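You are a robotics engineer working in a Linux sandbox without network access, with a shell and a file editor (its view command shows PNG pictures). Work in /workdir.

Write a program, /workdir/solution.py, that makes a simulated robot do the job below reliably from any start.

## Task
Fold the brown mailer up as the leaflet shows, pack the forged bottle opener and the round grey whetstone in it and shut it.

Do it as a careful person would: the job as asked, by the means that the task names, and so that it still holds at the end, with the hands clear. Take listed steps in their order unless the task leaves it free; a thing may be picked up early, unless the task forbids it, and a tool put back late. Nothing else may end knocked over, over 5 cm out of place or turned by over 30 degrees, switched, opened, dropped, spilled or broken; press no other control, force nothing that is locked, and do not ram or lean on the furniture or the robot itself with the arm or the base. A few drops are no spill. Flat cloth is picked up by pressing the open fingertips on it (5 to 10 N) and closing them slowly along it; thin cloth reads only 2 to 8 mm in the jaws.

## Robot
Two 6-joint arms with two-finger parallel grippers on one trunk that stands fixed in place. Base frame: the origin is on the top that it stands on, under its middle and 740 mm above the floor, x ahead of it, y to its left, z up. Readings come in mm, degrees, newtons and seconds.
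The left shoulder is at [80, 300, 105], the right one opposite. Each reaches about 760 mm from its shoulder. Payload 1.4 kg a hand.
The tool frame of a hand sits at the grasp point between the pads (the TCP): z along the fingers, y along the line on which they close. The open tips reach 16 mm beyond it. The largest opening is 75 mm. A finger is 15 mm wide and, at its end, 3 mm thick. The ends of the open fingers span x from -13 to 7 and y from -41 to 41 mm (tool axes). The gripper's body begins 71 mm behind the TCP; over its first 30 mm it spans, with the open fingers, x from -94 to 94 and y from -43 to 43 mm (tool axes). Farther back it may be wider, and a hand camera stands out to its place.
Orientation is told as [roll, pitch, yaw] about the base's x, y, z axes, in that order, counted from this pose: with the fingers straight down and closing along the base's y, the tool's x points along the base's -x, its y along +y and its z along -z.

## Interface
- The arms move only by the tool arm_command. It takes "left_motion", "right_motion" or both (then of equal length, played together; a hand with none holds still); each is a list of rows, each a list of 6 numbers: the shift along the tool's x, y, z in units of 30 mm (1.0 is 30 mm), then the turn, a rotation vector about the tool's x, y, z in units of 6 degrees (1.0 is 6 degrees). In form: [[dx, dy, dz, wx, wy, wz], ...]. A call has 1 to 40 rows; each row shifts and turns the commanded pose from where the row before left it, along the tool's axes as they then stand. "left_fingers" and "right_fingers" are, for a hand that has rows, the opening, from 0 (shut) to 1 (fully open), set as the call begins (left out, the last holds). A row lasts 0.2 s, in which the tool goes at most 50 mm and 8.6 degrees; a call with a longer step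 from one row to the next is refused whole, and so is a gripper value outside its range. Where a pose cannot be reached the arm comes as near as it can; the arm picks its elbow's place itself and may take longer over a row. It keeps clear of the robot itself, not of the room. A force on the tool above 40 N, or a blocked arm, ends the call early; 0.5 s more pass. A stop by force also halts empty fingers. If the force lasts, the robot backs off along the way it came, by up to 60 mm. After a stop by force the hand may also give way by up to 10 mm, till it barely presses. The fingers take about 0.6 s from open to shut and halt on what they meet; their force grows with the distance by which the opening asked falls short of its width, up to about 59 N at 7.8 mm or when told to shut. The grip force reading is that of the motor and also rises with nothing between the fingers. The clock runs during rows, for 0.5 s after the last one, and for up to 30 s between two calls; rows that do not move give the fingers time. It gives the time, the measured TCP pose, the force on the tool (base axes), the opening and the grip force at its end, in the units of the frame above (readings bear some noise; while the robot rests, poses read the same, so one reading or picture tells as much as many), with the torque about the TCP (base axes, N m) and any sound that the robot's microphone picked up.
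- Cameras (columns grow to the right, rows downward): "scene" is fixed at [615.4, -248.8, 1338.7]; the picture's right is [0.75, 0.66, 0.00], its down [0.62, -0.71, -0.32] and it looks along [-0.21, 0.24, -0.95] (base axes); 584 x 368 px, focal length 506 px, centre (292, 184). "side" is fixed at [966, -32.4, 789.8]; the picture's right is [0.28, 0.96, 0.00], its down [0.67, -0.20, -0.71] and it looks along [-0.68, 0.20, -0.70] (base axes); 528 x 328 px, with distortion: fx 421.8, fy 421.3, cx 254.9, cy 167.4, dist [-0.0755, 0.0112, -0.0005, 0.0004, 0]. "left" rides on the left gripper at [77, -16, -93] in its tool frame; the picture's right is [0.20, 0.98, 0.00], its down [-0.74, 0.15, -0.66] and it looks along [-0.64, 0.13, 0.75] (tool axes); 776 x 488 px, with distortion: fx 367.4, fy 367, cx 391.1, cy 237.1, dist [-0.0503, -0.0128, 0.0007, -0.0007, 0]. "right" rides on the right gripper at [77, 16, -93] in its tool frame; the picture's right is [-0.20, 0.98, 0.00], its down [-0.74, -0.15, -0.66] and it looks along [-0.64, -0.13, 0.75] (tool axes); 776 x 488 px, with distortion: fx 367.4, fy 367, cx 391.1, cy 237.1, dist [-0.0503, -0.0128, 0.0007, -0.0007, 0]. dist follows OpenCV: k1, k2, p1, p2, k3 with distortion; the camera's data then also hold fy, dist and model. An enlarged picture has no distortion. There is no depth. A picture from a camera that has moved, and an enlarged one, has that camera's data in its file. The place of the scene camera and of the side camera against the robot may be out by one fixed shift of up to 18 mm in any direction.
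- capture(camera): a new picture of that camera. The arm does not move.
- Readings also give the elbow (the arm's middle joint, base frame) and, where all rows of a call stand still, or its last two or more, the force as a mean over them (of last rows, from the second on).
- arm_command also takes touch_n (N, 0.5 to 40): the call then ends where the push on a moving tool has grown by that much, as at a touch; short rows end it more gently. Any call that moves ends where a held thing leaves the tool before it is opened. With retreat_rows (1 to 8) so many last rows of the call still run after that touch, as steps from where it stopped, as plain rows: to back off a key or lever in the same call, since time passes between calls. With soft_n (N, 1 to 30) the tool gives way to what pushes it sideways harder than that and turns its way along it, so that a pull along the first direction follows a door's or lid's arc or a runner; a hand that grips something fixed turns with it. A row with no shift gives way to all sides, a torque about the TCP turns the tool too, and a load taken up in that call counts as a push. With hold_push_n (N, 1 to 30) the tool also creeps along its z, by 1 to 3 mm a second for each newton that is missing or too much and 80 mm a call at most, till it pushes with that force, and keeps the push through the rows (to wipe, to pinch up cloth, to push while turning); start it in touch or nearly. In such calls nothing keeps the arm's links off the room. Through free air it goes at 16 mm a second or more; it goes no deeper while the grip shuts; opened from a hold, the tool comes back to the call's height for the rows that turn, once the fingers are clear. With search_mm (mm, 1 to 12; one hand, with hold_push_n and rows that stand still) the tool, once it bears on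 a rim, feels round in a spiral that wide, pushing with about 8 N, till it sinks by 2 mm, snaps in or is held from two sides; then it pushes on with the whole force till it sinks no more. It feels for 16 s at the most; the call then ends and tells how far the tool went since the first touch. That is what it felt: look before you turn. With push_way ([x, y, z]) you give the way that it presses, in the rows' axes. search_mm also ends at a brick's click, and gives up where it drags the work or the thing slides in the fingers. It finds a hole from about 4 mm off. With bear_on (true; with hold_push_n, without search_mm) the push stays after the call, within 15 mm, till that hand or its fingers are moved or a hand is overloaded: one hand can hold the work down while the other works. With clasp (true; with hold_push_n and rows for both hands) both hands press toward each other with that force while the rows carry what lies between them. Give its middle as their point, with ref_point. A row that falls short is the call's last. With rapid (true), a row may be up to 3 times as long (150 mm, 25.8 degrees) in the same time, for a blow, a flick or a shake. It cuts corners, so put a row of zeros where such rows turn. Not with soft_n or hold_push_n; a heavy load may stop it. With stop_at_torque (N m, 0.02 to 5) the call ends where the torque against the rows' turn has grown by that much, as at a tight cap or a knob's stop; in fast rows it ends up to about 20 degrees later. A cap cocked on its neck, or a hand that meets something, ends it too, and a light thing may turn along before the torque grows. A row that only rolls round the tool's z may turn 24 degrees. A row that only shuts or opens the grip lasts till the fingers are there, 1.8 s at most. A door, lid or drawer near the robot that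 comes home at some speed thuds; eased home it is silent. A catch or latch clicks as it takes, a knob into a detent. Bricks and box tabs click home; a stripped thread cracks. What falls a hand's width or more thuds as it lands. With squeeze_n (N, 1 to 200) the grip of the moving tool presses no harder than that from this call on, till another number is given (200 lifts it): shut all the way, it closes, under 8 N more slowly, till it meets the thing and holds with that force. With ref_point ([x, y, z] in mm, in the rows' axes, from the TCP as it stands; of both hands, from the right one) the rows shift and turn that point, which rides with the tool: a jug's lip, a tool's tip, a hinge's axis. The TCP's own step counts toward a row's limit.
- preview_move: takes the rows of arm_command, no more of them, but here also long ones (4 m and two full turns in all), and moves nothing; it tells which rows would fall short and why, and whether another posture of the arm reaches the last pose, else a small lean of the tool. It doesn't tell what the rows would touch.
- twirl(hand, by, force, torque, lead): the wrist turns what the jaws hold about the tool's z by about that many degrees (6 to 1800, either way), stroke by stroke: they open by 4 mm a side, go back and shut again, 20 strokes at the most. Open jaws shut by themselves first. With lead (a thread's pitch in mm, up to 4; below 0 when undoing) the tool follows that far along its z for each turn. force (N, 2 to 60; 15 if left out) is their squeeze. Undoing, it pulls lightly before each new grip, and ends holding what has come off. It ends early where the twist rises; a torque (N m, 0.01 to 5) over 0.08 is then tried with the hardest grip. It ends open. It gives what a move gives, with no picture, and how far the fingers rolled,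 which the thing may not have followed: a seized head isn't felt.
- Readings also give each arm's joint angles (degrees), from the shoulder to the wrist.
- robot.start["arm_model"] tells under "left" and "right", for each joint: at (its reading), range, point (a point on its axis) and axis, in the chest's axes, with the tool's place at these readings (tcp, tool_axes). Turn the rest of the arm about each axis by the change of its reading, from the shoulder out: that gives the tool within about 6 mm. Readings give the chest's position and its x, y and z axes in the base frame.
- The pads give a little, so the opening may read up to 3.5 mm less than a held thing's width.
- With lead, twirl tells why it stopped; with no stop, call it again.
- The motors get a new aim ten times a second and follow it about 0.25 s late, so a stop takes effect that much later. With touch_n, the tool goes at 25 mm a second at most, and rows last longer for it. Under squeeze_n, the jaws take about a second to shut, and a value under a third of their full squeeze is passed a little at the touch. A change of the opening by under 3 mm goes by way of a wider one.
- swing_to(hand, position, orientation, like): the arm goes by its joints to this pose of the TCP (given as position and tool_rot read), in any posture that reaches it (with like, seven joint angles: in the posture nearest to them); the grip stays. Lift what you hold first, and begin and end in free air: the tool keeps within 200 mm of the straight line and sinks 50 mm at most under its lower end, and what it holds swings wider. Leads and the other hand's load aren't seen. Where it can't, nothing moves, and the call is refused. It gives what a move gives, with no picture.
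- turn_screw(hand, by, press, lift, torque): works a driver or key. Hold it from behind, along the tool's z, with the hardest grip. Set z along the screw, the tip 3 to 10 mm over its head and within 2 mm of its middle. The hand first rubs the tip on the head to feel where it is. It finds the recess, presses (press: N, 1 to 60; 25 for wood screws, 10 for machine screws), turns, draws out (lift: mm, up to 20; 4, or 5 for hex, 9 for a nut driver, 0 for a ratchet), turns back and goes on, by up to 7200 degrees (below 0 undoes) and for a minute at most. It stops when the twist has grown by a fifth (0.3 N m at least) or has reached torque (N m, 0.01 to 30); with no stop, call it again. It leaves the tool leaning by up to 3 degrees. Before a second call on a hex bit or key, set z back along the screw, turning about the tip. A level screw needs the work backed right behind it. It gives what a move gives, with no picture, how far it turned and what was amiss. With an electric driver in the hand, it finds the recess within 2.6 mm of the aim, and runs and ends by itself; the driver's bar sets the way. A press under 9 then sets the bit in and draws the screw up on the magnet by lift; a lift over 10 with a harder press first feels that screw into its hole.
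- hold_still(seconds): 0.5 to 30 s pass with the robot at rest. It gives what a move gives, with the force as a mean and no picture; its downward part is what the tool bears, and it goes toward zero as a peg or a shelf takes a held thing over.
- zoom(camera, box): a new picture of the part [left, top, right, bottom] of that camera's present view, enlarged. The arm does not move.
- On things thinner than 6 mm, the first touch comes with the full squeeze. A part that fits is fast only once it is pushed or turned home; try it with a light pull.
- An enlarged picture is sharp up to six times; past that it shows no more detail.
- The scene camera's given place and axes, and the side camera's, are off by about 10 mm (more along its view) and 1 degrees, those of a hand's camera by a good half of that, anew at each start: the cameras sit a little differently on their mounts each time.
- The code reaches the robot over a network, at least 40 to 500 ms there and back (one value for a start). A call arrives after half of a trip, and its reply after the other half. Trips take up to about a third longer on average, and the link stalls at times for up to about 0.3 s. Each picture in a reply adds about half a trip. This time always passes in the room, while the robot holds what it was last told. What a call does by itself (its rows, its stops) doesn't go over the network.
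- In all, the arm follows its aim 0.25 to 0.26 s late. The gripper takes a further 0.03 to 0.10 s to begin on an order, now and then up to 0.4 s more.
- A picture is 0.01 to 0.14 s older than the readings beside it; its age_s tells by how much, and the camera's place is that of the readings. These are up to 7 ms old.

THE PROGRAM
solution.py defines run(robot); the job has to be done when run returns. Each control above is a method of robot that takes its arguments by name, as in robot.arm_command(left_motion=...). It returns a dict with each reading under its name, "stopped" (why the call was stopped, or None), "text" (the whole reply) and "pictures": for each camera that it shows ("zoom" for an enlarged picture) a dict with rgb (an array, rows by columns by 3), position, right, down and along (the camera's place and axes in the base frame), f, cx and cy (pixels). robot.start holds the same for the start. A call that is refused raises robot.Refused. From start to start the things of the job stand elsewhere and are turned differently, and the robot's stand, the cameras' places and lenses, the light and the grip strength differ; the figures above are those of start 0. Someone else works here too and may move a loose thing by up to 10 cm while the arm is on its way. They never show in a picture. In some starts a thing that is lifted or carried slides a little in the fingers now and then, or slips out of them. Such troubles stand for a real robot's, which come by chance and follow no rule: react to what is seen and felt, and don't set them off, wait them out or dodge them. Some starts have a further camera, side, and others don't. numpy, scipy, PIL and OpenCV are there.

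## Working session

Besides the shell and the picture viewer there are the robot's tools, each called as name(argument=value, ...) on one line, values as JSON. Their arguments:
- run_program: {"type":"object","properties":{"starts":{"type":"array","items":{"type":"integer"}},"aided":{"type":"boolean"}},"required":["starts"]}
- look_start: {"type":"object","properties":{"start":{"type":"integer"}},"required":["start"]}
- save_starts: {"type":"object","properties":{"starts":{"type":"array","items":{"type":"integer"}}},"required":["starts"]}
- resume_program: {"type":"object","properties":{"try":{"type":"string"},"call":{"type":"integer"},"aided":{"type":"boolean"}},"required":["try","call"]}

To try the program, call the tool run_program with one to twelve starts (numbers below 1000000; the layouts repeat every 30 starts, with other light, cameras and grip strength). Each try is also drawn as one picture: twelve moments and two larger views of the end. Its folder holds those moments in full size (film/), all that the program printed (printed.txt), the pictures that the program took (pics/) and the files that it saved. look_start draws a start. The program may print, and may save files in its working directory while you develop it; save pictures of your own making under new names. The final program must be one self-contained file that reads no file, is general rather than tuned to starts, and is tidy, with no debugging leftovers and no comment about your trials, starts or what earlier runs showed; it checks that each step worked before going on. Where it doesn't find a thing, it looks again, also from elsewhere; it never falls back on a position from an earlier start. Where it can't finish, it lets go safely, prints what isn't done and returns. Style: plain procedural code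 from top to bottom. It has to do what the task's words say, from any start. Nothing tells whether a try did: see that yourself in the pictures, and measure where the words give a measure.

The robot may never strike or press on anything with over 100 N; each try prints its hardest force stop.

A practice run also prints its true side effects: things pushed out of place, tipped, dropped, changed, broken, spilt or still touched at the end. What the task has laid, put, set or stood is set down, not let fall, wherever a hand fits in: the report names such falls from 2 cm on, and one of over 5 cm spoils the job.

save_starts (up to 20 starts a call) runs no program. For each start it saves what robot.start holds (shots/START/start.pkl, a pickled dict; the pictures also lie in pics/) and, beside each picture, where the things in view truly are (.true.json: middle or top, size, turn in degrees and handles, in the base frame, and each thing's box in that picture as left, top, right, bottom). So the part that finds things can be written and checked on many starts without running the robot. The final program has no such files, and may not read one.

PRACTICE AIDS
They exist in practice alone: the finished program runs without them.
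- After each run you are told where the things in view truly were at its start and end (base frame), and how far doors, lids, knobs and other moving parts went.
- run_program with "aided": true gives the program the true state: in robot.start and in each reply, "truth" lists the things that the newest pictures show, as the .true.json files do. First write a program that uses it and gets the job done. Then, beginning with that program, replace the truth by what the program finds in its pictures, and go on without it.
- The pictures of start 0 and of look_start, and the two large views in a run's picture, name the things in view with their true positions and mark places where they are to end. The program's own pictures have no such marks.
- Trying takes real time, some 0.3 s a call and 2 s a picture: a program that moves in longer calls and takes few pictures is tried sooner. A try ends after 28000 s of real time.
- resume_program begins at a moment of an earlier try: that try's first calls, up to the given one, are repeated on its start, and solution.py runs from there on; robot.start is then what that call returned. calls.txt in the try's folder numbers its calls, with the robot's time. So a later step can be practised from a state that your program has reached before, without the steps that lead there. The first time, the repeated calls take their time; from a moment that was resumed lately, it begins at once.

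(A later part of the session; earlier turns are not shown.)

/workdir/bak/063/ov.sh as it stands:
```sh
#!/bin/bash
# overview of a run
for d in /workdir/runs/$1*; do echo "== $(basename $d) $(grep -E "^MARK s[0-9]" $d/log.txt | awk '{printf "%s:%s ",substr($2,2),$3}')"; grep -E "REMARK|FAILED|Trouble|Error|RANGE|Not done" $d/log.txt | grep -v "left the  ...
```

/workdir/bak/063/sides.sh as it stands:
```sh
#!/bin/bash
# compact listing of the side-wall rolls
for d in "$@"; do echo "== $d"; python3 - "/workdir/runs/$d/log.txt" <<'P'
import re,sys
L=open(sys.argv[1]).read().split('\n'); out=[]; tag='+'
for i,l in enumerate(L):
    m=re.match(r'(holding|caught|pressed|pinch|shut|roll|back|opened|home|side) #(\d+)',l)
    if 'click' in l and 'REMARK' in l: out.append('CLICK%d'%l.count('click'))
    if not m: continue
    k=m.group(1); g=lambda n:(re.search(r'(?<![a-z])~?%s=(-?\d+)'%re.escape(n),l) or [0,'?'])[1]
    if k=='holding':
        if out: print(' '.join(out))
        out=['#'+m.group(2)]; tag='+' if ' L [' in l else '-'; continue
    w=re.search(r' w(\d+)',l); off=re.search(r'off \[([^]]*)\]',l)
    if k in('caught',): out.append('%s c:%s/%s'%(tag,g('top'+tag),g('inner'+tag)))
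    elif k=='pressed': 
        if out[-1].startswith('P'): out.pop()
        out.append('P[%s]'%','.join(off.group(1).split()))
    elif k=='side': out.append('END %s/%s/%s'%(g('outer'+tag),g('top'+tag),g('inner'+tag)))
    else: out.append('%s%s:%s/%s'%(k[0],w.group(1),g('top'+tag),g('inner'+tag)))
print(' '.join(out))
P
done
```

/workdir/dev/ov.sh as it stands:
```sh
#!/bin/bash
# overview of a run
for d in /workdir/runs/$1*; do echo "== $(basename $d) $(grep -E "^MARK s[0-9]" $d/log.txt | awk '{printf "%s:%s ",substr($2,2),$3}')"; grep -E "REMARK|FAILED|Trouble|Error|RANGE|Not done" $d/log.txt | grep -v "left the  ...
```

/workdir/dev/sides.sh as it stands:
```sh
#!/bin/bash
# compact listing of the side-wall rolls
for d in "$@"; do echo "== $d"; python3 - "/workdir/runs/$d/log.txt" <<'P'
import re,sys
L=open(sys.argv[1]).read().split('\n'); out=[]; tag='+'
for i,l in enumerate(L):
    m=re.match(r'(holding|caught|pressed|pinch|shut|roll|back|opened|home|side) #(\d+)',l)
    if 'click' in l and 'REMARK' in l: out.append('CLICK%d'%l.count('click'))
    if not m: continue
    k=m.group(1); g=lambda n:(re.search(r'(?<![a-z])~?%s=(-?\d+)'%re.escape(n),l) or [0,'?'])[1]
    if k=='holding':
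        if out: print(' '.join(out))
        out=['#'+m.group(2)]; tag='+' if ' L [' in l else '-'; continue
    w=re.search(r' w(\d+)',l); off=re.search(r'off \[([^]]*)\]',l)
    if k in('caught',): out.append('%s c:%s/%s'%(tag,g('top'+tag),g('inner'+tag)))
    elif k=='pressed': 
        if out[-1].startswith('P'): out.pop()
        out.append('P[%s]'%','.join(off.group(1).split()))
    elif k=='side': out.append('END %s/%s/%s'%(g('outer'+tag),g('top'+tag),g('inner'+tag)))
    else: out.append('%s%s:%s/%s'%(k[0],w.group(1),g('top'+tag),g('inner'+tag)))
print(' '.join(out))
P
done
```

```bash
cd /workdir; dev/ov.sh 064; dev/sides.sh 064_start68 | cut -c1-200; grep -E "^(over|front|free) #" runs/064_start68/log.txt | sed -n 5,8p | cut -c1-120; python3 dev/build.py e30
```

```text
== 064_start68 6:135 7:150 8:165 9:209 10:250 
 198 click, click; 239 click, click;

== 064_start68
#169 + c:72/26 P[-6,-5,0] p41:86/21 p35:95/21 p28:99/38 p26:99/50 s18:97/62 r10:75/106 r9:69/111 CLICK2 b10:80/101 o26:80/99 h0:88/93 h0:94/86 END 90/93/86
#213 - c:98/11 p41:98/10 p35:99/23 p28:99/42 p27:99/52 s19:88/74 r10:67/113 r9:61/118 b11:74/106 CLICK2 b12:81/100 o27:81/99 h0:90/90 h0:94/86 END 90/93/86
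free #127 t218 | box [234   6 -87] 2.0 0 front=43 back=72
free #128 t218 | box [234   6 -87] 2.0 0 front=43 back=72
over #130 t225 R [15 -6 35] w40 off [-1 -7  0] | box [235   6 -87] 2.0 0 front=135 back=72
front #133 t240 R [  9 -58  89] w40 off [0 0 1] | box [235   6 -87] 2.0 0 fe-=-1 front=80 back=72 fe+=-1
```

run_program(starts=[62,69,75,77,79,80,81,82,83,86,87,88], aided=true)

```text
start 62: the program ran to its end; ended at 1107 s after 556 calls; force stops 1, the hardest at 40 N; side effects: none; picture: runs/065_start62/film.png
truly, at the start (base frame, mm): brown mailer middle [375.0, 115.0, 2.0], turned 79.0 degrees; forged bottle opener middle [114.0, -110.0, 9.0], turned 117.0 degrees; brown mailer inside top [371.0, 116.0, 3.0], turned 79.0 degrees; round grey whetstone middle [602.0, 342.0, 9.0], turned -89.0 degrees; brown mailer right inner wall middle [412.0, 305.0, 2.0], turned to 0.0 degrees (shut 90.0, open 0.0); brown mailer right wall top middle [406.0, 273.0, 2.0], turned to 0.0 degrees (shut 90.0, open 0.0); brown mailer right outer wall middle [399.0, 241.0, 2.0], turned to -0.0 degrees (shut 90.0, open 0.0); brown mailer right back ear middle [318.0, 247.0, 2.0], turned to 0.0 degrees (shut 90.0, open 0.0); brown mailer right front ear middle [477.0, 216.0, 2.0], turned to -0.0 degrees (shut 90.0, open 0.0); brown mailer right lid wing middle [236.0, 253.0, 2.0], turned to 0.0 degrees (shut 90.0, open 0.0); brown mailer back wall middle [294.0, 131.0, 2.0], turned to -0.0 degrees (shut 90.0, open 0.0); brown mailer front wall middle [455.0, 100.0, 2.0], turned to -0.0 degrees (shut 90.0, open 0.0); brown mailer left inner wall middle [338.0, -74.0, 2.0], turned to 0.0 degrees (shut 90.0, open 0.0); brown mailer lid middle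 [215.0, 146.0, 2.0], turned to -0.0 degrees (shut 90.0, open 0.0); leaflet middle [359.0, 562.0, 133.0], turned 32.0 degrees; brown mailer left wall top middle [344.0, -42.0, 2.0], turned to 0.0 degrees (shut 90.0, open 0.0)
truly, at the end (base frame, mm): brown mailer middle [254.0, 2.0, 2.0], turned -87.0 degrees; forged bottle opener middle [235.0, 23.0, 12.0], turned 75.0 degrees; round grey whetstone middle [256.0, -37.0, 12.0], turned -95.0 degrees; brown mailer left wall top middle [248.0, 97.0, 61.0], turned to 80.7 degrees (shut 90.0, open 0.0); brown mailer right wall top middle [259.0, -93.0, 61.0], turned to 78.8 degrees (shut 90.0, open 0.0); brown mailer left outer wall middle [248.0, 100.0, 31.0], turned to 89.6 degrees (shut 90.0, open 0.0); brown mailer left lid wing middle [248.0, 88.0, 39.0], turned to 91.2 degrees (shut 90.0, open 0.0); brown mailer left front ear middle [217.0, 95.0, 31.0], turned to 89.4 degrees (shut 90.0, open 0.0); brown mailer left inner wall middle [248.0, 93.0, 33.0], turned to 98.5 degrees (shut 90.0, open 0.0); brown mailer right outer wall middle [260.0, -97.0, 31.0], turned to 89.6 degrees (shut 90.0, open 0.0); brown mailer right lid wing middle [259.0, -85.0, 39.0], turned to 88.9 degrees (shut 90.0, open 0.0); brown mailer right front ear middle [228.0, -95.0, 31.0], turned to 89.4 degrees (shut 90.0, open 0.0); brown mailer right inner wall middle [259.0, -89.0, 33.0], turned to 100.4 degrees (shut 90.0, open 0.0); brown mailer lid middle [254.0, 2.0, 61.0], turned to 88.3 degrees (shut 90.0, open 0.0); brown mailer tuck flap middle [204.0, -1.0, 35.0], turned to 91.0 degrees (shut 90.0, open 0.0); brown mailer front wall middle [200.0, -1.0, 31.0], turned to 87.0 degrees (shut 90.0, open 0.0)
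truly, parts that move: brown mailer right inner wall turns from 90 (shut) to 0 (open) degrees: 0 at the start, 0 to 118.9 on the way, 100.4 at the end; brown mailer right wall top turns from 90 (shut) to 0 (open) degrees: 0 at the start, 0 to 89.2 on the way, 78.8 at the end; brown mailer right outer wall turns from 90 (shut) to 0 (open) degrees: -0 at the start, -2.6 to 90.4 on the way, 89.6 at the end; brown mailer right back ear turns from 90 (shut) to 0 (open) degrees: 0 at the start, -1.8 to 145 on the way, 89.5 at the end; brown mailer right front ear turns from 90 (shut) to 0 (open) degrees: -0 at the start, -1.8 to 139.3 on the way, 89.4 at the end; brown mailer right lid wing turns from 90 (shut) to 0 (open) degrees: 0 at the start, -1.1 to 149.2 on the way, 88.9 at the end; brown mailer back wall turns from 90 (shut) to 0 (open) degrees: -0 at the start, -0.1 to 138.6 on the way, 91.3 at the end; brown mailer front wall turns from 90 (shut) to 0 (open) degrees: -0 at the start, -4.4 to 135.3 on the way, 87 at the end

start 69: the program ran to its end; ended at 560 s after 274 calls; force stops 1, the hardest at 40 N; side effects: none; picture: runs/065_start69/film.png
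truly, at the start (base frame, mm): brown mailer middle [398.0, 142.0, 2.0], turned 10.0 degrees; forged bottle opener middle [176.0, -64.0, 9.0], turned 61.0 degrees; brown mailer inside top [398.0, 145.0, 3.0], turned 10.0 degrees; round grey whetstone middle [644.0, 386.0, 9.0], turned -168.0 degrees; leaflet middle [274.0, 505.0, 133.0], turned 41.0 degrees; brown mailer tuck flap middle [359.0, 377.0, 2.0], turned to -0.0 degrees (shut 90.0, open 0.0); brown mailer left lid wing middle [264.0, 284.0, 2.0], turned to 0.0 degrees (shut 90.0, open 0.0); brown mailer lid middle [371.0, 302.0, 2.0], turned to -0.0 degrees (shut 90.0, open 0.0); brown mailer left front ear middle [295.0, 42.0, 2.0], turned to -0.0 degrees (shut 90.0, open 0.0); brown mailer front wall middle [412.0, 61.0, 2.0], turned to -0.0 degrees (shut 90.0, open 0.0); brown mailer left back ear middle [269.0, 201.0, 2.0], turned to 0.0 degrees (shut 90.0, open 0.0); brown mailer right front ear middle [528.0, 82.0, 2.0], turned to -0.0 degrees (shut 90.0, open 0.0); brown mailer back wall middle [385.0, 223.0, 2.0], turned to -0.0 degrees (shut 90.0, open 0.0); brown mailer right lid wing middle [478.0, 320.0, 2.0], turned to 0.0 degrees (shut 90.0, open 0.0)
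truly, at the end (base frame, mm): brown mailer middle [262.0, 37.0, 2.0], turned -86.0 degrees; forged bottle opener middle [513.0, 437.0, 9.0], turned -160.0 degrees; brown mailer inside top [266.0, 37.0, 3.0], turned -86.0 degrees; round grey whetstone middle [644.0, 386.0, 9.0], turned -168.0 degrees; brown mailer left lid wing middle [361.0, 152.0, 98.0], turned to 0.5 degrees (shut 90.0, open 0.0); brown mailer tuck flap middle [404.0, 46.0, 165.0], turned to 0.3 degrees (shut 90.0, open 0.0); brown mailer right lid wing middle [374.0, -65.0, 98.0], turned to 0.3 degrees (shut 90.0, open 0.0); leaflet middle [273.0, 503.0, 133.0], turned 42.0 degrees; brown mailer lid middle [367.0, 43.0, 98.0], turned to -0.0 degrees (shut 90.0, open 0.0); brown mailer left back ear middle [302.0, 136.0, 37.0], turned to 85.8 degrees (shut 90.0, open 0.0); brown mailer left inner wall middle [250.0, 229.0, 9.0], turned to 0.8 degrees (shut 90.0, open 0.0); brown mailer right wall top middle [270.0, -98.0, 51.0], turned to 36.2 degrees (shut 90.0, open 0.0); brown mailer right inner wall middle [268.0, -71.0, 66.0], turned to 69.8 degrees (shut 90.0, open 0.0); brown mailer left wall top middle [252.0, 197.0, 6.0], turned to 0.7 degrees (shut 90.0, open 0.0); brown mailer left outer wall middle [254.0, 165.0, 4.0], turned to 4.1 degrees (shut 90.0, open 0.0); brown mailer left front ear middle [213.0, 135.0, 36.0], turned to 74.4 degrees (shut 90.0, open 0.0)
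truly, parts that move: brown mailer tuck flap turns from 90 (shut) to 0 (open) degrees: -0 at the start, -0 to 0.4 on the way, 0.3 at the end; brown mailer left lid wing turns from 90 (shut) to 0 (open) degrees: 0 at the start, 0 to 0.7 on the way, 0.5 at the end; brown mailer lid turns from 90 (shut) to 0 (open) degrees: -0 at the start, -0.1 to 1.7 on the way, -0 at the end; brown mailer left front ear turns from 90 (shut) to 0 (open) degrees: -0 at the start, -3 to 143.5 on the way, 74.4 at the end; brown mailer front wall turns from 90 (shut) to 0 (open) degrees: -0 at the start, -0.6 to 136 on the way, 68.3 at the end; brown mailer left back ear turns from 90 (shut) to 0 (open) degrees: 0 at the start, -0.1 to 152.5 on the way, 85.8 at the end; brown mailer right front ear turns from 90 (shut) to 0 (open) degrees: -0 at the start, -3 to 142.2 on the way, 79.5 at the end; brown mailer back wall turns from 90 (shut) to 0 (open) degrees: -0 at the start, -0.1 to 137.8 on the way, 61 at the end

start 75: the program ran to its end; ended at 928 s after 481 calls; force stops 0; side effects: none; picture: runs/065_start75/film.png
truly, at the start (base frame, mm): brown mailer middle [394.0, 160.0, 2.0], turned 73.0 degrees; forged bottle opener middle [173.0, -46.0, 9.0], turned 122.0 degrees; brown mailer inside top [390.0, 161.0, 3.0], turned 73.0 degrees; round grey whetstone middle [584.0, 440.0, 9.0], turned -143.0 degrees; leaflet middle [268.0, 588.0, 133.0], turned 43.0 degrees; brown mailer left inner wall middle [337.0, -25.0, 2.0], turned to 0.0 degrees (shut 90.0, open 0.0); brown mailer left wall top middle [347.0, 6.0, 2.0], turned to 0.0 degrees (shut 90.0, open 0.0); brown mailer left front ear middle [436.0, 23.0, 2.0], turned to -0.0 degrees (shut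 90.0, open 0.0); brown mailer left outer wall middle [356.0, 37.0, 2.0], turned to -0.0 degrees (shut 90.0, open 0.0); brown mailer right lid wing middle [270.0, 311.0, 2.0], turned to 0.0 degrees (shut 90.0, open 0.0); brown mailer left back ear middle [282.0, 70.0, 2.0], turned to 0.0 degrees (shut 90.0, open 0.0); brown mailer tuck flap middle [165.0, 229.0, 2.0], turned to -0.0 degrees (shut 90.0, open 0.0); brown mailer right back ear middle [351.0, 296.0, 2.0], turned to 0.0 degrees (shut 90.0, open 0.0)
truly, at the end (base frame, mm): brown mailer middle [218.0, 15.0, 2.0], turned -92.0 degrees; forged bottle opener middle [201.0, 26.0, 12.0], turned 68.0 degrees; brown mailer inside top [222.0, 14.0, 3.0], turned -92.0 degrees; round grey whetstone middle [222.0, -26.0, 12.0], turned -158.0 degrees; brown mailer left wall top middle [221.0, 110.0, 60.0], turned to 93.0 degrees (shut 90.0, open 0.0); brown mailer left lid wing middle [218.0, 101.0, 45.0], turned to 92.0 degrees (shut 90.0, open 0.0); brown mailer left outer wall middle [221.0, 113.0, 31.0], turned to 89.5 degrees (shut 90.0, open 0.0); brown mailer left inner wall middle [221.0, 106.0, 31.0], turned to 86.3 degrees (shut 90.0, open 0.0); brown mailer left back ear middle [250.0, 109.0, 29.0], turned to 89.5 degrees (shut 90.0, open 0.0); brown mailer right wall top middle [216.0, -81.0, 60.0], turned to 92.0 degrees (shut 90.0, open 0.0); brown mailer left front ear middle [191.0, 110.0, 30.0], turned to 89.5 degrees (shut 90.0, open 0.0); brown mailer right lid wing middle [213.0, -73.0, 45.0], turned to 88.7 degrees (shut 90.0, open 0.0); brown mailer right outer wall middle [215.0, -84.0, 31.0], turned to 89.5 degrees (shut 90.0, open 0.0); brown mailer right inner wall middle [216.0, -77.0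, 31.0], turned to 87.4 degrees (shut 90.0, open 0.0); brown mailer right back ear middle [244.0, -81.0, 29.0], turned to 89.5 degrees (shut 90.0, open 0.0); brown mailer right front ear middle [186.0, -80.0, 30.0], turned to 89.5 degrees (shut 90.0, open 0.0)
truly, parts that move: brown mailer left inner wall turns from 90 (shut) to 0 (open) degrees: 0 at the start, 0 to 119.5 on the way, 86.3 at the end; brown mailer left wall top turns from 90 (shut) to 0 (open) degrees: 0 at the start, 0 to 99.4 on the way, 93 at the end; brown mailer left front ear turns from 90 (shut) to 0 (open) degrees: -0 at the start, -2.7 to 151.6 on the way, 89.5 at the end; brown mailer left outer wall turns from 90 (shut) to 0 (open) degrees: -0 at the start, -0.2 to 90.5 on the way, 89.5 at the end; brown mailer right lid wing turns from 90 (shut) to 0 (open) degrees: 0 at the start, -1.7 to 148.4 on the way, 88.7 at the end; brown mailer left back ear turns from 90 (shut) to 0 (open) degrees: 0 at the start, -0.1 to 149.6 on the way, 89.5 at the end; brown mailer tuck flap turns from 90 (shut) to 0 (open) degrees: -0 at the start, -7.4 to 127 on the way, 96.9 at the end; brown mailer right back ear turns from 90 (shut) to 0 (open) degrees: 0 at the start, -1.6 to 135.1 on the way, 89.5 at the end

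start 77: the program ran to its end; ended at 891 s after 447 calls; force stops 0; side effects: none; picture: runs/065_start77/film.png
truly, at the start (base frame, mm): brown mailer middle [186.0, 3.0, 2.0], turned 74.0 degrees; forged bottle opener middle [228.0, -311.0, 9.0], turned -116.0 degrees; brown mailer inside top [182.0, 5.0, 3.0], turned 74.0 degrees; round grey whetstone middle [188.0, 446.0, 9.0], turned -30.0 degrees; brown mailer left front ear middle [230.0, -132.0, 2.0], turned to -0.0 degrees (shut 90.0, open 0.0); brown mailer left inner wall middle [132.0, -182.0, 2.0], turned to 0.0 degrees (shut 90.0, open 0.0); brown mailer left wall top middle [141.0, -151.0, 2.0], turned to 0.0 degrees (shut 90.0, open 0.0); brown mailer left outer wall middle [150.0, -120.0, 2.0], turned to -0.0 degrees (shut 90.0, open 0.0); brown mailer front wall middle [264.0, -19.0, 2.0], turned to -0.0 degrees (shut 90.0, open 0.0); brown mailer right inner wall middle [240.0, 189.0, 2.0], turned to 0.0 degrees (shut 90.0, open 0.0); brown mailer left back ear middle [76.0, -87.0, 2.0], turned to 0.0 degrees (shut 90.0, open 0.0); brown mailer right wall top middle [231.0, 158.0, 2.0], turned to 0.0 degrees (shut 90.0, open 0.0); brown mailer right front ear middle [296.0, 94.0, 2.0], turned to -0.0 degrees (shut 90.0, open 0.0); brown mailer right lid wing middle [60.0, 153.0, 2.0], turned to 0.0 degrees (shut 90.0, open 0.0); brown mailer right back ear middle [141.0, 139.0, 2.0], turned to 0.0 degrees (shut 90.0, open 0.0); brown mailer right outer wall middle [222.0, 126.0, 2.0], turned to -0.0 degrees (shut 90.0, open 0.0)
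truly, at the end (base frame, mm): brown mailer middle [234.0, 1.0, 2.0], turned -94.0 degrees; forged bottle opener middle [216.0, -20.0, 12.0], turned -75.0 degrees; brown mailer inside top [238.0, 1.0, 3.0], turned -94.0 degrees; round grey whetstone middle [238.0, 40.0, 12.0], turned -74.0 degrees; brown mailer right wall top middle [228.0, -94.0, 60.0], turned to 91.3 degrees (shut 90.0, open 0.0); brown mailer left wall top middle [240.0, 96.0, 60.0], turned to 92.2 degrees (shut 90.0, open 0.0); brown mailer right outer wall middle [228.0, -97.0, 31.0], turned to 89.5 degrees (shut 90.0, open 0.0); brown mailer right lid wing middle [227.0, -85.0, 41.0], turned to 90.9 degrees (shut 90.0, open 0.0); brown mailer left lid wing middle [239.0, 89.0, 41.0], turned to 88.8 degrees (shut 90.0, open 0.0); brown mailer left outer wall middle [241.0, 100.0, 31.0], turned to 89.5 degrees (shut 90.0, open 0.0); brown mailer left front ear middle [209.0, 98.0, 31.0], turned to 89.4 degrees (shut 90.0, open 0.0); brown mailer right inner wall middle [228.0, -90.0, 31.0], turned to 88.0 degrees (shut 90.0, open 0.0); brown mailer right front ear middle [197.0, -92.0, 31.0], turned to 89.4 degrees (shut 90.0, open 0.0); brown mailer left inner wall middle [240.0, 93.0, 31.0], turned to 87.1 degrees (shut 90.0, open 0.0); brown mailer right back ear middle [257.0, -95.0, 29.0], turned to 89.5 degrees (shut 90.0, open 0.0); brown mailer left back ear middle [269.0, 94.0, 29.0], turned to 89.5 degrees (shut 90.0, open 0.0)
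truly, parts that move: brown mailer left front ear turns from 90 (shut) to 0 (open) degrees: -0 at the start, -3.6 to 142.9 on the way, 89.4 at the end; brown mailer left inner wall turns from 90 (shut) to 0 (open) degrees: 0 at the start, 0 to 119.4 on the way, 87.1 at the end; brown mailer left wall top turns from 90 (shut) to 0 (open) degrees: 0 at the start, 0 to 98.7 on the way, 92.2 at the end; brown mailer left outer wall turns from 90 (shut) to 0 (open) degrees: -0 at the start, -0.2 to 90.4 on the way, 89.5 at the end; brown mailer front wall turns from 90 (shut) to 0 (open) degrees: -0 at the start, -1.5 to 136.4 on the way, 86.5 at the end; brown mailer right inner wall turns from 90 (shut) to 0 (open) degrees: 0 at the start, -0.1 to 119.6 on the way, 88 at the end; brown mailer left back ear turns from 90 (shut) to 0 (open) degrees: 0 at the start, -0.1 to 144.1 on the way, 89.5 at the end; brown mailer right wall top turns from 90 (shut) to 0 (open) degrees: 0 at the start, 0 to 97.9 on the way, 91.3 at the end

start 79: the program ran to its end; ended at 853 s after 399 calls; force stops 0; side effects: none; picture: runs/065_start79/film.png
truly, at the start (base frame, mm): brown mailer middle [313.0, 119.0, 2.0], turned -96.0 degrees; forged bottle opener middle [209.0, -138.0, 9.0], turned 3.0 degrees; brown mailer inside top [317.0, 119.0, 3.0], turned -96.0 degrees; round grey whetstone middle [703.0, 391.0, 9.0], turned -40.0 degrees; brown mailer left inner wall middle [334.0, 311.0, 2.0], turned to 0.0 degrees (shut 90.0, open 0.0); brown mailer left wall top middle [330.0, 279.0, 2.0], turned to 0.0 degrees (shut 90.0, open 0.0); brown mailer left back ear middle [406.0, 227.0, 2.0], turned to 0.0 degrees (shut 90.0, open 0.0); brown mailer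 left outer wall middle [327.0, 246.0, 2.0], turned to -0.0 degrees (shut 90.0, open 0.0); brown mailer left lid wing middle [486.0, 209.0, 2.0], turned to 0.0 degrees (shut 90.0, open 0.0); brown mailer left front ear middle [246.0, 245.0, 2.0], turned to -0.0 degrees (shut 90.0, open 0.0); brown mailer back wall middle [394.0, 110.0, 2.0], turned to -0.0 degrees (shut 90.0, open 0.0); brown mailer lid middle [474.0, 101.0, 2.0], turned to -0.0 degrees (shut 90.0, open 0.0); brown mailer front wall middle [231.0, 128.0, 2.0], turned to -0.0 degrees (shut 90.0, open 0.0); brown mailer right inner wall middle [291.0, -73.0, 2.0], turned to 0.0 degrees (shut 90.0, open 0.0); brown mailer tuck flap middle [550.0, 93.0, 2.0], turned to -0.0 degrees (shut 90.0, open 0.0); brown mailer right wall top middle [295.0, -41.0, 2.0], turned to 0.0 degrees (shut 90.0, open 0.0)
truly, at the end (base frame, mm): brown mailer middle [232.0, -2.0, 2.0], turned -93.0 degrees; forged bottle opener middle [213.0, -26.0, 12.0], turned -77.0 degrees; brown mailer inside top [236.0, -2.0, 3.0], turned -93.0 degrees; round grey whetstone middle [237.0, 22.0, 20.0], turned -52.0 degrees; brown mailer left wall top middle [238.0, 93.0, 60.0], turned to 93.6 degrees (shut 90.0, open 0.0); brown mailer right wall top middle [227.0, -97.0, 60.0], turned to 91.8 degrees (shut 90.0, open 0.0); brown mailer left outer wall middle [238.0, 97.0, 31.0], turned to 89.5 degrees (shut 90.0, open 0.0); brown mailer left lid wing middle [237.0, 84.0, 40.0], turned to 93.2 degrees (shut 90.0, open 0.0); brown mailer right outer wall middle [227.0, -100.0, 31.0], turned to 89.5 degrees (shut 90.0, open 0.0); brown mailer right lid wing middle [227.0, -88.0, 40.0], turned to 92.8 degrees (shut 90.0, open 0.0);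 brown mailer left front ear middle [208.0, 95.0, 30.0], turned to 89.4 degrees (shut 90.0, open 0.0); brown mailer left inner wall middle [238.0, 89.0, 31.0], turned to 85.7 degrees (shut 90.0, open 0.0); brown mailer right inner wall middle [227.0, -93.0, 31.0], turned to 87.5 degrees (shut 90.0, open 0.0); brown mailer right front ear middle [197.0, -95.0, 30.0], turned to 89.4 degrees (shut 90.0, open 0.0); brown mailer left back ear middle [267.0, 91.0, 29.0], turned to 89.5 degrees (shut 90.0, open 0.0); brown mailer right back ear middle [256.0, -98.0, 29.0], turned to 89.5 degrees (shut 90.0, open 0.0)
truly, parts that move: brown mailer left inner wall turns from 90 (shut) to 0 (open) degrees: 0 at the start, 0 to 117.9 on the way, 85.7 at the end; brown mailer left wall top turns from 90 (shut) to 0 (open) degrees: 0 at the start, 0 to 99.3 on the way, 93.6 at the end; brown mailer left back ear turns from 90 (shut) to 0 (open) degrees: 0 at the start, 0 to 144.1 on the way, 89.5 at the end; brown mailer left outer wall turns from 90 (shut) to 0 (open) degrees: -0 at the start, -0.4 to 90.4 on the way, 89.5 at the end; brown mailer left lid wing turns from 90 (shut) to 0 (open) degrees: 0 at the start, -2 to 157.5 on the way, 93.2 at the end; brown mailer left front ear turns from 90 (shut) to 0 (open) degrees: -0 at the start, -3.6 to 148.3 on the way, 89.4 at the end; brown mailer back wall turns from 90 (shut) to 0 (open) degrees: -0 at the start, -0 to 138.3 on the way, 91.3 at the end; brown mailer lid turns from 90 (shut) to 0 (open) degrees: -0 at the start, -3.2 to 88.4 on the way, 88.4 at the end

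start 80: the program ran to its end; ended at 848 s after 425 calls; force stops 0; side effects: none; picture: runs/065_start80/film.png
truly, at the start (base frame, mm): brown mailer middle [213.0, 68.0, 2.0], turned 165.0 degrees; forged bottle opener middle [20.0, -147.0, 9.0], turned 89.0 degrees; brown mailer inside top [212.0, 64.0, 3.0], turned 165.0 degrees; round grey whetstone middle [482.0, 346.0, 9.0], turned -72.0 degrees; brown mailer left front ear middle [347.0, 116.0, 2.0], turned to -0.0 degrees (shut 90.0, open 0.0); brown mailer left lid wing middle [276.0, -117.0, 2.0], turned to 0.0 degrees (shut 90.0, open 0.0); brown mailer front wall middle [233.0, 147.0, 2.0], turned to -0.0 degrees (shut 90.0, open 0.0); brown mailer left outer wall middle [336.0, 35.0, 2.0], turned to -0.0 degrees (shut 90.0, open 0.0); brown mailer left wall top middle [368.0, 27.0, 2.0], turned to 0.0 degrees (shut 90.0, open 0.0); leaflet middle [238.0, 552.0, 133.0], turned 47.0 degrees; brown mailer left back ear middle [306.0, -40.0, 2.0], turned to 0.0 degrees (shut 90.0, open 0.0); brown mailer left inner wall middle [399.0, 19.0, 2.0], turned to 0.0 degrees (shut 90.0, open 0.0); brown mailer tuck flap middle [152.0, -164.0, 2.0], turned to -0.0 degrees (shut 90.0, open 0.0); brown mailer right front ear middle [119.0, 175.0, 2.0], turned to -0.0 degrees (shut 90.0, open 0.0); brown mailer lid middle [172.0, -90.0, 2.0], turned to -0.0 degrees (shut 90.0, open 0.0); brown mailer back wall middle [192.0, -12.0, 2.0], turned to -0.0 degrees (shut 90.0, open 0.0)
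truly, at the end (base frame, mm): brown mailer middle [246.0, 2.0, 2.0], turned -91.0 degrees; forged bottle opener middle [229.0, 13.0, 12.0], turned 70.0 degrees; brown mailer inside top [250.0, 2.0, 3.0], turned -91.0 degrees; round grey whetstone middle [247.0, -45.0, 12.0], turned -80.0 degrees; brown mailer left wall top middle [249.0, 98.0, 60.0], turned to 93.7 degrees (shut 90.0, open 0.0); brown mailer right wall top middle [244.0, -93.0, 60.0], turned to 93.0 degrees (shut 90.0, open 0.0); brown mailer left outer wall middle [249.0, 101.0, 31.0], turned to 89.5 degrees (shut 90.0, open 0.0); brown mailer left front ear middle [218.0, 98.0, 31.0], turned to 89.4 degrees (shut 90.0, open 0.0); brown mailer left lid wing middle [249.0, 87.0, 38.0], turned to 96.0 degrees (shut 90.0, open 0.0); brown mailer left inner wall middle [249.0, 94.0, 31.0], turned to 85.6 degrees (shut 90.0, open 0.0); brown mailer left back ear middle [278.0, 97.0, 29.0], turned to 89.5 degrees (shut 90.0, open 0.0); brown mailer right outer wall middle [244.0, -96.0, 31.0], turned to 89.5 degrees (shut 90.0, open 0.0); brown mailer right lid wing middle [245.0, -85.0, 37.0], turned to 89.6 degrees (shut 90.0, open 0.0); brown mailer right front ear middle [213.0, -92.0, 31.0], turned to 89.4 degrees (shut 90.0, open 0.0); brown mailer right inner wall middle [244.0, -89.0, 31.0], turned to 86.3 degrees (shut 90.0, open 0.0); brown mailer right back ear middle [273.0, -93.0, 29.0], turned to 89.5 degrees (shut 90.0, open 0.0)
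truly, parts that move: brown mailer left front ear turns from 90 (shut) to 0 (open) degrees: -0 at the start, -4.5 to 147.6 on the way, 89.4 at the end; brown mailer left lid wing turns from 90 (shut) to 0 (open) degrees: 0 at the start, -0.9 to 161.9 on the way, 96 at the end; brown mailer front wall turns from 90 (shut) to 0 (open) degrees: -0 at the start, -2.4 to 136.9 on the way, 86.6 at the end; brown mailer left outer wall turns from 90 (shut) to 0 (open) degrees: -0 at the start, -0.1 to 90.5 on the way, 89.5 at the end; brown mailer left wall top turns from 90 (shut) to 0 (open) degrees: 0 at the start, 0 to 98.9 on the way, 93.7 at the end; brown mailer left back ear turns from 90 (shut) to 0 (open) degrees: 0 at the start, 0 to 150.8 on the way, 89.5 at the end; brown mailer left inner wall turns from 90 (shut) to 0 (open) degrees: 0 at the start, 0 to 119.6 on the way, 85.6 at the end; brown mailer tuck flap turns from 90 (shut) to 0 (open) degrees: -0 at the start, -12.2 to 131.8 on the way, 88.2 at the end

start 81: the program ran to its end; ended at 1187 s after 646 calls; force stops 1, the hardest at 40 N; side effects: none; picture: runs/065_start81/film.png
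truly, at the start (base frame, mm): brown mailer middle [210.0, -157.0, 2.0], turned 102.0 degrees; forged bottle opener middle [47.0, -572.0, 9.0], turned -84.0 degrees; brown mailer inside top [206.0, -158.0, 3.0], turned 102.0 degrees; round grey whetstone middle [169.0, 132.0, 9.0], turned -23.0 degrees; brown mailer left front ear middle [313.0, -256.0, 2.0], turned to -0.0 degrees (shut 90.0, open 0.0); brown mailer left wall top middle [242.0, -314.0, 2.0], turned to 0.0 degrees (shut 90.0, open 0.0); brown mailer left inner wall middle [249.0, -346.0, 2.0], turned to 0.0 degrees (shut 90.0, open 0.0); brown mailer left outer wall middle [236.0, -282.0, 2.0], turned to -0.0 degrees (shut 90.0, open 0.0); brown mailer front wall middle [290.0, -140.0, 2.0], turned to -0.0 degrees (shut 90.0, open 0.0); brown mailer left back ear middle [155.0, -289.0, 2.0], turned to 0.0 degrees (shut 90.0, open 0.0); brown mailer back wall middle [129.0, -174.0, 2.0], turned to -0.0 degrees (shut 90.0, open 0.0); brown mailer right front ear middle [265.0, -25.0, 2.0], turned to -0.0 degrees (shut 90.0, open 0.0); brown mailer left lid wing middle [72.0, -296.0, 2.0], turned to 0.0 degrees (shut 90.0, open 0.0); brown mailer right outer wall middle [184.0, -32.0, 2.0], turned to -0.0 degrees (shut 90.0, open 0.0); brown mailer right inner wall middle [170.0, 32.0, 2.0], turned to 0.0 degrees (shut 90.0, open 0.0); brown mailer lid middle [51.0, -190.0, 2.0], turned to -0.0 degrees (shut 90.0, open 0.0)
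truly, at the end (base frame, mm): brown mailer middle [222.0, 20.0, 2.0], turned -92.0 degrees; forged bottle opener middle [202.0, 44.0, 12.0], turned 70.0 degrees; brown mailer inside top [226.0, 20.0, 3.0], turned -92.0 degrees; round grey whetstone middle [220.0, -15.0, 12.0], turned 24.0 degrees; brown mailer left wall top middle [226.0, 115.0, 60.0], turned to 93.1 degrees (shut 90.0, open 0.0); brown mailer left lid wing middle [224.0, 106.0, 45.0], turned to 91.5 degrees (shut 90.0, open 0.0); brown mailer left outer wall middle [226.0, 118.0, 31.0], turned to 89.5 degrees (shut 90.0, open 0.0); brown mailer left inner wall middle [226.0, 111.0, 31.0], turned to 86.2 degrees (shut 90.0, open 0.0); brown mailer right wall top middle [218.0, -75.0, 60.0], turned to 92.2 degrees (shut 90.0, open 0.0); brown mailer left back ear middle [255.0, 114.0, 29.0], turned to 89.5 degrees (shut 90.0, open 0.0); brown mailer left front ear middle [197.0, 116.0, 30.0], turned to 89.5 degrees (shut 90.0, open 0.0); brown mailer right lid wing middle [216.0, -66.0, 45.0], turned to 91.2 degrees (shut 90.0, open 0.0); brown mailer right outer wall middle [218.0, -79.0, 31.0], turned to 89.5 degrees (shut 90.0, open 0.0); brown mailer right back ear middle [247.0, -76.0, 29.0], turned to 89.5 degrees (shut 90.0, open 0.0); brown mailer right inner wall middle [218.0, -71.0, 31.0], turned to 87.1 degrees (shut 90.0, open 0.0); brown mailer right front ear middle [188.0, -74.0, 30.0], turned to 89.5 degrees (shut 90.0, open 0.0)
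truly, parts that move: brown mailer left front ear turns from 90 (shut) to 0 (open) degrees: -0 at the start, -2.9 to 141.6 on the way, 89.5 at the end; brown mailer left wall top turns from 90 (shut) to 0 (open) degrees: 0 at the start, 0 to 98.5 on the way, 93.1 at the end; brown mailer left inner wall turns from 90 (shut) to 0 (open) degrees: 0 at the start, 0 to 116 on the way, 86.2 at the end; brown mailer left outer wall turns from 90 (shut) to 0 (open) degrees: -0 at the start, -0.1 to 90.4 on the way, 89.5 at the end; brown mailer front wall turns from 90 (shut) to 0 (open) degrees: -0 at the start, -2.5 to 135.9 on the way, 89.7 at the end; brown mailer left back ear turns from 90 (shut) to 0 (open) degrees: 0 at the start, 0 to 137.9 on the way, 89.5 at the end; brown mailer back wall turns from 90 (shut) to 0 (open) degrees: -0 at the start, -0.1 to 138.1 on the way, 91.3 at the end; brown mailer right front ear turns from 90 (shut) to 0 (open) degrees: -0 at the start, -2.9 to 139.7 on the way, 89.5 at the end

start 82: the program ran to its end; ended at 1058 s after 559 calls; force stops 0; side effects: none; picture: runs/065_start82/film.png
truly, at the start (base frame, mm): brown mailer middle [405.0, 160.0, 2.0], turned 46.0 degrees; forged bottle opener middle [181.0, -115.0, 9.0], turned -111.0 degrees; brown mailer inside top [402.0, 163.0, 3.0], turned 46.0 degrees; round grey whetstone middle [496.0, 382.0, 9.0], turned 129.0 degrees; brown mailer right back ear middle [430.0, 301.0, 2.0], turned to 0.0 degrees (shut 90.0, open 0.0); brown mailer right lid wing middle [364.0, 351.0, 2.0], turned to 0.0 degrees (shut 90.0, open 0.0); brown mailer back wall middle [346.0, 217.0, 2.0], turned to -0.0 degrees (shut 90.0, open 0.0); brown mailer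 right outer wall middle [494.0, 251.0, 2.0], turned to -0.0 degrees (shut 90.0, open 0.0); brown mailer lid middle [289.0, 274.0, 2.0], turned to -0.0 degrees (shut 90.0, open 0.0); brown mailer right wall top middle [517.0, 275.0, 2.0], turned to 0.0 degrees (shut 90.0, open 0.0); brown mailer right inner wall middle [540.0, 298.0, 2.0], turned to 0.0 degrees (shut 90.0, open 0.0); brown mailer tuck flap middle [234.0, 327.0, 2.0], turned to -0.0 degrees (shut 90.0, open 0.0); brown mailer right front ear middle [545.0, 188.0, 2.0], turned to -0.0 degrees (shut 90.0, open 0.0); brown mailer front wall middle [463.0, 103.0, 2.0], turned to -0.0 degrees (shut 90.0, open 0.0); brown mailer left lid wing middle [212.0, 196.0, 2.0], turned to 0.0 degrees (shut 90.0, open 0.0); brown mailer left back ear middle [265.0, 132.0, 2.0], turned to 0.0 degrees (shut 90.0, open 0.0)
truly, at the end (base frame, mm): brown mailer middle [241.0, 1.0, 2.0], turned -94.0 degrees; forged bottle opener middle [227.0, -23.0, 12.0], turned -77.0 degrees; brown mailer inside top [245.0, 0.0, 3.0], turned -94.0 degrees; round grey whetstone middle [249.0, 37.0, 12.0], turned 113.0 degrees; brown mailer right wall top middle [234.0, -94.0, 60.0], turned to 92.9 degrees (shut 90.0, open 0.0); brown mailer left wall top middle [249.0, 95.0, 60.0], turned to 93.1 degrees (shut 90.0, open 0.0); brown mailer right outer wall middle [234.0, -98.0, 31.0], turned to 89.5 degrees (shut 90.0, open 0.0); brown mailer left outer wall middle [249.0, 99.0, 31.0], turned to 89.5 degrees (shut 90.0, open 0.0); brown mailer right front ear middle [204.0, -92.0, 30.0], turned to 89.4 degrees (shut 90.0, open 0.0); brown mailer right lid wing middle [235.0, -85.0, 39.0], turned to 93.2 degrees (shut 90.0, open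 0.0); brown mailer left lid wing middle [248.0, 87.0, 39.0], turned to 91.9 degrees (shut 90.0, open 0.0); brown mailer left front ear middle [218.0, 98.0, 30.0], turned to 89.4 degrees (shut 90.0, open 0.0); brown mailer right inner wall middle [235.0, -91.0, 31.0], turned to 86.4 degrees (shut 90.0, open 0.0); brown mailer left inner wall middle [248.0, 92.0, 31.0], turned to 86.2 degrees (shut 90.0, open 0.0); brown mailer right back ear middle [263.0, -96.0, 29.0], turned to 89.5 degrees (shut 90.0, open 0.0); brown mailer left back ear middle [277.0, 93.0, 29.0], turned to 89.5 degrees (shut 90.0, open 0.0)
truly, parts that move: brown mailer right back ear turns from 90 (shut) to 0 (open) degrees: 0 at the start, -0.5 to 147.9 on the way, 89.5 at the end; brown mailer right lid wing turns from 90 (shut) to 0 (open) degrees: 0 at the start, -0.8 to 157.5 on the way, 93.2 at the end; brown mailer back wall turns from 90 (shut) to 0 (open) degrees: -0 at the start, -0.1 to 137.7 on the way, 91.3 at the end; brown mailer right outer wall turns from 90 (shut) to 0 (open) degrees: -0 at the start, -2.5 to 90.7 on the way, 89.5 at the end; brown mailer lid turns from 90 (shut) to 0 (open) degrees: -0 at the start, -4.3 to 88.4 on the way, 88.4 at the end; brown mailer right wall top turns from 90 (shut) to 0 (open) degrees: 0 at the start, -0.1 to 98.8 on the way, 92.9 at the end; brown mailer right inner wall turns from 90 (shut) to 0 (open) degrees: 0 at the start, 0 to 119.3 on the way, 86.4 at the end; brown mailer tuck flap turns from 90 (shut) to 0 (open) degrees: -0 at the start, -8.1 to 130.1 on the way, 91.1 at the end

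start 83: the program ran to its end; ended at 931 s after 435 calls; force stops 0; side effects: none; picture: runs/065_start83/film.png
truly, at the start (base frame, mm): brown mailer middle [358.0, 116.0, 2.0], turned 22.0 degrees; forged bottle opener middle [153.0, -24.0, 9.0], turned 120.0 degrees; brown mailer inside top [357.0, 120.0, 3.0], turned 22.0 degrees; round grey whetstone middle [680.0, 334.0, 9.0], turned 178.0 degrees; leaflet middle [369.0, 616.0, 133.0], turned 48.0 degrees; brown mailer left front ear middle [278.0, -2.0, 2.0], turned to -0.0 degrees (shut 90.0, open 0.0); brown mailer tuck flap middle [270.0, 339.0, 2.0], turned to -0.0 degrees (shut 90.0, open 0.0); brown mailer front wall middle [388.0, 40.0, 2.0], turned to -0.0 degrees (shut 90.0, open 0.0); brown mailer right front ear middle [498.0, 85.0, 2.0], turned to -0.0 degrees (shut 90.0, open 0.0); brown mailer left outer wall middle [239.0, 69.0, 2.0], turned to -0.0 degrees (shut 90.0, open 0.0); brown mailer left wall top middle [209.0, 57.0, 2.0], turned to 0.0 degrees (shut 90.0, open 0.0); brown mailer lid middle [299.0, 267.0, 2.0], turned to -0.0 degrees (shut 90.0, open 0.0); brown mailer left inner wall middle [179.0, 45.0, 2.0], turned to 0.0 degrees (shut 90.0, open 0.0); brown mailer left lid wing middle [198.0, 228.0, 2.0], turned to 0.0 degrees (shut 90.0, open 0.0); brown mailer right lid wing middle [400.0, 308.0, 2.0], turned to 0.0 degrees (shut 90.0, open 0.0)
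truly, at the end (base frame, mm): brown mailer middle [244.0, -1.0, 2.0], turned -93.0 degrees; forged bottle opener middle [234.0, 0.0, 12.0], turned 72.0 degrees; brown mailer inside top [248.0, -2.0, 3.0], turned -93.0 degrees; round grey whetstone middle [255.0, -40.0, 20.0], turned 171.0 degrees; brown mailer right wall top middle [238.0, -96.0, 61.0], turned to 86.9 degrees (shut 90.0, open 0.0); brown mailer left wall top middle [250.0, 94.0, 61.0], turned to 79.5 degrees (shut 90.0, open 0.0); brown mailer right outer wall middle [238.0, -100.0, 31.0], turned to 89.5 degrees (shut 90.0, open 0.0); brown mailer left outer wall middle [250.0, 97.0, 31.0], turned to 89.6 degrees (shut 90.0, open 0.0); brown mailer right front ear middle [208.0, -95.0, 30.0], turned to 89.4 degrees (shut 90.0, open 0.0); brown mailer right lid wing middle [240.0, -88.0, 37.0], turned to 90.7 degrees (shut 90.0, open 0.0); brown mailer right inner wall middle [238.0, -93.0, 32.0], turned to 92.4 degrees (shut 90.0, open 0.0); brown mailer left front ear middle [220.0, 95.0, 30.0], turned to 89.5 degrees (shut 90.0, open 0.0); brown mailer left inner wall middle [249.0, 90.0, 33.0], turned to 99.7 degrees (shut 90.0, open 0.0); brown mailer left lid wing middle [250.0, 85.0, 37.0], turned to 91.8 degrees (shut 90.0, open 0.0); brown mailer right back ear middle [267.0, -98.0, 29.0], turned to 89.5 degrees (shut 90.0, open 0.0); brown mailer left back ear middle [278.0, 92.0, 29.0], turned to 89.5 degrees (shut 90.0, open 0.0)
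truly, parts that move: brown mailer left front ear turns from 90 (shut) to 0 (open) degrees: -0 at the start, -4.7 to 147.5 on the way, 89.5 at the end; brown mailer tuck flap turns from 90 (shut) to 0 (open) degrees: -0 at the start, -4 to 129.1 on the way, 88.2 at the end; brown mailer front wall turns from 90 (shut) to 0 (open) degrees: -0 at the start, -1.5 to 137.1 on the way, 89.1 at the end; brown mailer right front ear turns from 90 (shut) to 0 (open) degrees: -0 at the start, -4.7 to 140.7 on the way, 89.4 at the end; brown mailer left outer wall turns from 90 (shut) to 0 (open) degrees: -0 at the start, -0.1 to 90.4 on the way, 89.6 at the end; brown mailer left wall top turns from 90 (shut) to 0 (open) degrees: 0 at the start, -0.1 to 98.9 on the way, 79.5 at the end; brown mailer lid turns from 90 (shut) to 0 (open) degrees: -0 at the start, -4.2 to 91.3 on the way, 91.3 at the end; brown mailer left inner wall turns from 90 (shut) to 0 (open) degrees: 0 at the start, 0 to 119.2 on the way, 99.7 at the end

start 86: the program ran to its end; ended at 1087 s after 470 calls; force stops 1, the hardest at 40 N; side effects: none; picture: runs/065_start86/film.png
truly, at the start (base frame, mm): brown mailer middle [181.0, 28.0, 2.0], turned 66.0 degrees; forged bottle opener middle [218.0, -428.0, 9.0], turned -115.0 degrees; brown mailer inside top [177.0, 30.0, 3.0], turned 66.0 degrees; round grey whetstone middle [204.0, 360.0, 9.0], turned 132.0 degrees; brown mailer right inner wall middle [260.0, 204.0, 2.0], turned to 0.0 degrees (shut 90.0, open 0.0); brown mailer right wall top middle [247.0, 175.0, 2.0], turned to 0.0 degrees (shut 90.0, open 0.0); brown mailer right front ear middle [302.0, 103.0, 2.0], turned to -0.0 degrees (shut 90.0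, open 0.0); brown mailer right outer wall middle [233.0, 145.0, 2.0], turned to -0.0 degrees (shut 90.0, open 0.0); brown mailer right back ear middle [155.0, 169.0, 2.0], turned to 0.0 degrees (shut 90.0, open 0.0); brown mailer front wall middle [255.0, -5.0, 2.0], turned to -0.0 degrees (shut 90.0, open 0.0); brown mailer right lid wing middle [77.0, 194.0, 2.0], turned to 0.0 degrees (shut 90.0, open 0.0); brown mailer left front ear middle [206.0, -112.0, 2.0], turned to -0.0 degrees (shut 90.0, open 0.0); brown mailer left inner wall middle [101.0, -148.0, 2.0], turned to 0.0 degrees (shut 90.0, open 0.0); brown mailer back wall middle [106.0, 62.0, 2.0], turned to -0.0 degrees (shut 90.0, open 0.0); brown mailer left wall top middle [115.0, -118.0, 2.0], turned to 0.0 degrees (shut 90.0, open 0.0); brown mailer left outer wall middle [128.0, -89.0, 2.0], turned to -0.0 degrees (shut 90.0, open 0.0)
truly, at the end (base frame, mm): brown mailer middle [214.0, 18.0, 2.0], turned -98.0 degrees; forged bottle opener middle [198.0, 41.0, 12.0], turned 64.0 degrees; brown mailer inside top [218.0, 17.0, 3.0], turned -98.0 degrees; round grey whetstone middle [217.0, -22.0, 12.0], turned -179.0 degrees; brown mailer left wall top middle [226.0, 112.0, 61.0], turned to 85.9 degrees (shut 90.0, open 0.0); brown mailer left outer wall middle [227.0, 116.0, 31.0], turned to 89.5 degrees (shut 90.0, open 0.0); brown mailer left lid wing middle [225.0, 103.0, 39.0], turned to 93.0 degrees (shut 90.0, open 0.0); brown mailer left inner wall middle [226.0, 109.0, 32.0], turned to 93.3 degrees (shut 90.0, open 0.0); brown mailer left front ear middle [196.0, 116.0, 31.0], turned to 89.4 degrees (shut 90.0, open 0.0); brown mailer right wall top middle [201.0, -76.0, 60.0], turned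 to 91.5 degrees (shut 90.0, open 0.0); brown mailer right back ear middle [230.0, -80.0, 29.0], turned to 89.5 degrees (shut 90.0, open 0.0); brown mailer right outer wall middle [201.0, -80.0, 31.0], turned to 89.5 degrees (shut 90.0, open 0.0); brown mailer right lid wing middle [202.0, -69.0, 39.0], turned to 89.2 degrees (shut 90.0, open 0.0); brown mailer right inner wall middle [202.0, -73.0, 31.0], turned to 87.8 degrees (shut 90.0, open 0.0); brown mailer right front ear middle [171.0, -72.0, 31.0], turned to 89.4 degrees (shut 90.0, open 0.0); brown mailer lid middle [214.0, 18.0, 61.0], turned to 88.3 degrees (shut 90.0, open 0.0)
truly, parts that move: brown mailer right inner wall turns from 90 (shut) to 0 (open) degrees: 0 at the start, 0 to 119.9 on the way, 87.8 at the end; brown mailer right wall top turns from 90 (shut) to 0 (open) degrees: 0 at the start, 0 to 94.1 on the way, 91.5 at the end; brown mailer right front ear turns from 90 (shut) to 0 (open) degrees: -0 at the start, -0 to 140.4 on the way, 89.4 at the end; brown mailer right outer wall turns from 90 (shut) to 0 (open) degrees: -0 at the start, -2.6 to 90.4 on the way, 89.5 at the end; brown mailer right back ear turns from 90 (shut) to 0 (open) degrees: 0 at the start, -0.9 to 144 on the way, 89.5 at the end; brown mailer front wall turns from 90 (shut) to 0 (open) degrees: -0 at the start, -2.1 to 133.1 on the way, 87.4 at the end; brown mailer right lid wing turns from 90 (shut) to 0 (open) degrees: 0 at the start, -0.8 to 151.1 on the way, 89.2 at the end; brown mailer left front ear turns from 90 (shut) to 0 (open) degrees: -0 at the start, -0.1 to 137.1 on the way, 89.4 at the end

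start 87: the program ran to its end; ended at 1086 s after 485 calls; force stops 0; side effects: none; picture: runs/065_start87/film.png
truly, at the start (base frame, mm): brown mailer middle [214.0, 145.0, 2.0], turned 97.0 degrees; forged bottle opener middle [207.0, -113.0, 9.0], turned 154.0 degrees; brown mailer inside top [210.0, 145.0, 3.0], turned 97.0 degrees; round grey whetstone middle [52.0, 494.0, 9.0], turned 24.0 degrees; brown mailer right front ear middle [279.0, 272.0, 2.0], turned to -0.0 degrees (shut 90.0, open 0.0); brown mailer front wall middle [295.0, 156.0, 2.0], turned to -0.0 degrees (shut 90.0, open 0.0); brown mailer right outer wall middle [198.0, 272.0, 2.0], turned to -0.0 degrees (shut 90.0, open 0.0); brown mailer right wall top middle [193.0, 305.0, 2.0], turned to 0.0 degrees (shut 90.0, open 0.0); brown mailer right inner wall middle [189.0, 337.0, 2.0], turned to 0.0 degrees (shut 90.0, open 0.0); brown mailer left front ear middle [309.0, 39.0, 2.0], turned to -0.0 degrees (shut 90.0, open 0.0); brown mailer right back ear middle [119.0, 252.0, 2.0], turned to 0.0 degrees (shut 90.0, open 0.0); brown mailer left inner wall middle [238.0, -46.0, 2.0], turned to 0.0 degrees (shut 90.0, open 0.0); brown mailer back wall middle [132.0, 135.0, 2.0], turned to -0.0 degrees (shut 90.0, open 0.0); brown mailer left outer wall middle [230.0, 18.0, 2.0], turned to -0.0 degrees (shut 90.0, open 0.0); brown mailer left wall top middle [234.0, -14.0, 2.0], turned to 0.0 degrees (shut 90.0, open 0.0); brown mailer right lid wing middle [38.0, 232.0, 2.0], turned to 0.0 degrees (shut 90.0, open 0.0)
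truly, at the end (base frame, mm): brown mailer middle [225.0, -6.0, 2.0], turned -92.0 degrees; forged bottle opener middle [211.0, 13.0, 12.0], turned 67.0 degrees; brown mailer inside top [229.0, -6.0, 3.0], turned -92.0 degrees; round grey whetstone middle [225.0, -47.0, 12.0], turned -17.0 degrees; brown mailer right wall top middle [222.0, -101.0, 61.0], turned to 84.9 degrees (shut 90.0, open 0.0); brown mailer left wall top middle [229.0, 89.0, 61.0], turned to 80.7 degrees (shut 90.0, open 0.0); brown mailer right outer wall middle [222.0, -105.0, 31.0], turned to 89.5 degrees (shut 90.0, open 0.0); brown mailer right lid wing middle [221.0, -91.0, 41.0], turned to 94.6 degrees (shut 90.0, open 0.0); brown mailer left outer wall middle [229.0, 92.0, 31.0], turned to 89.6 degrees (shut 90.0, open 0.0); brown mailer right inner wall middle [222.0, -97.0, 32.0], turned to 94.4 degrees (shut 90.0, open 0.0); brown mailer right front ear middle [191.0, -100.0, 31.0], turned to 89.4 degrees (shut 90.0, open 0.0); brown mailer left lid wing middle [228.0, 80.0, 41.0], turned to 92.5 degrees (shut 90.0, open 0.0); brown mailer left front ear middle [198.0, 90.0, 31.0], turned to 89.4 degrees (shut 90.0, open 0.0); brown mailer left inner wall middle [229.0, 85.0, 33.0], turned to 98.5 degrees (shut 90.0, open 0.0); brown mailer right back ear middle [251.0, -102.0, 29.0], turned to 89.5 degrees (shut 90.0, open 0.0); brown mailer left back ear middle [258.0, 88.0, 29.0], turned to 89.5 degrees (shut 90.0, open 0.0)
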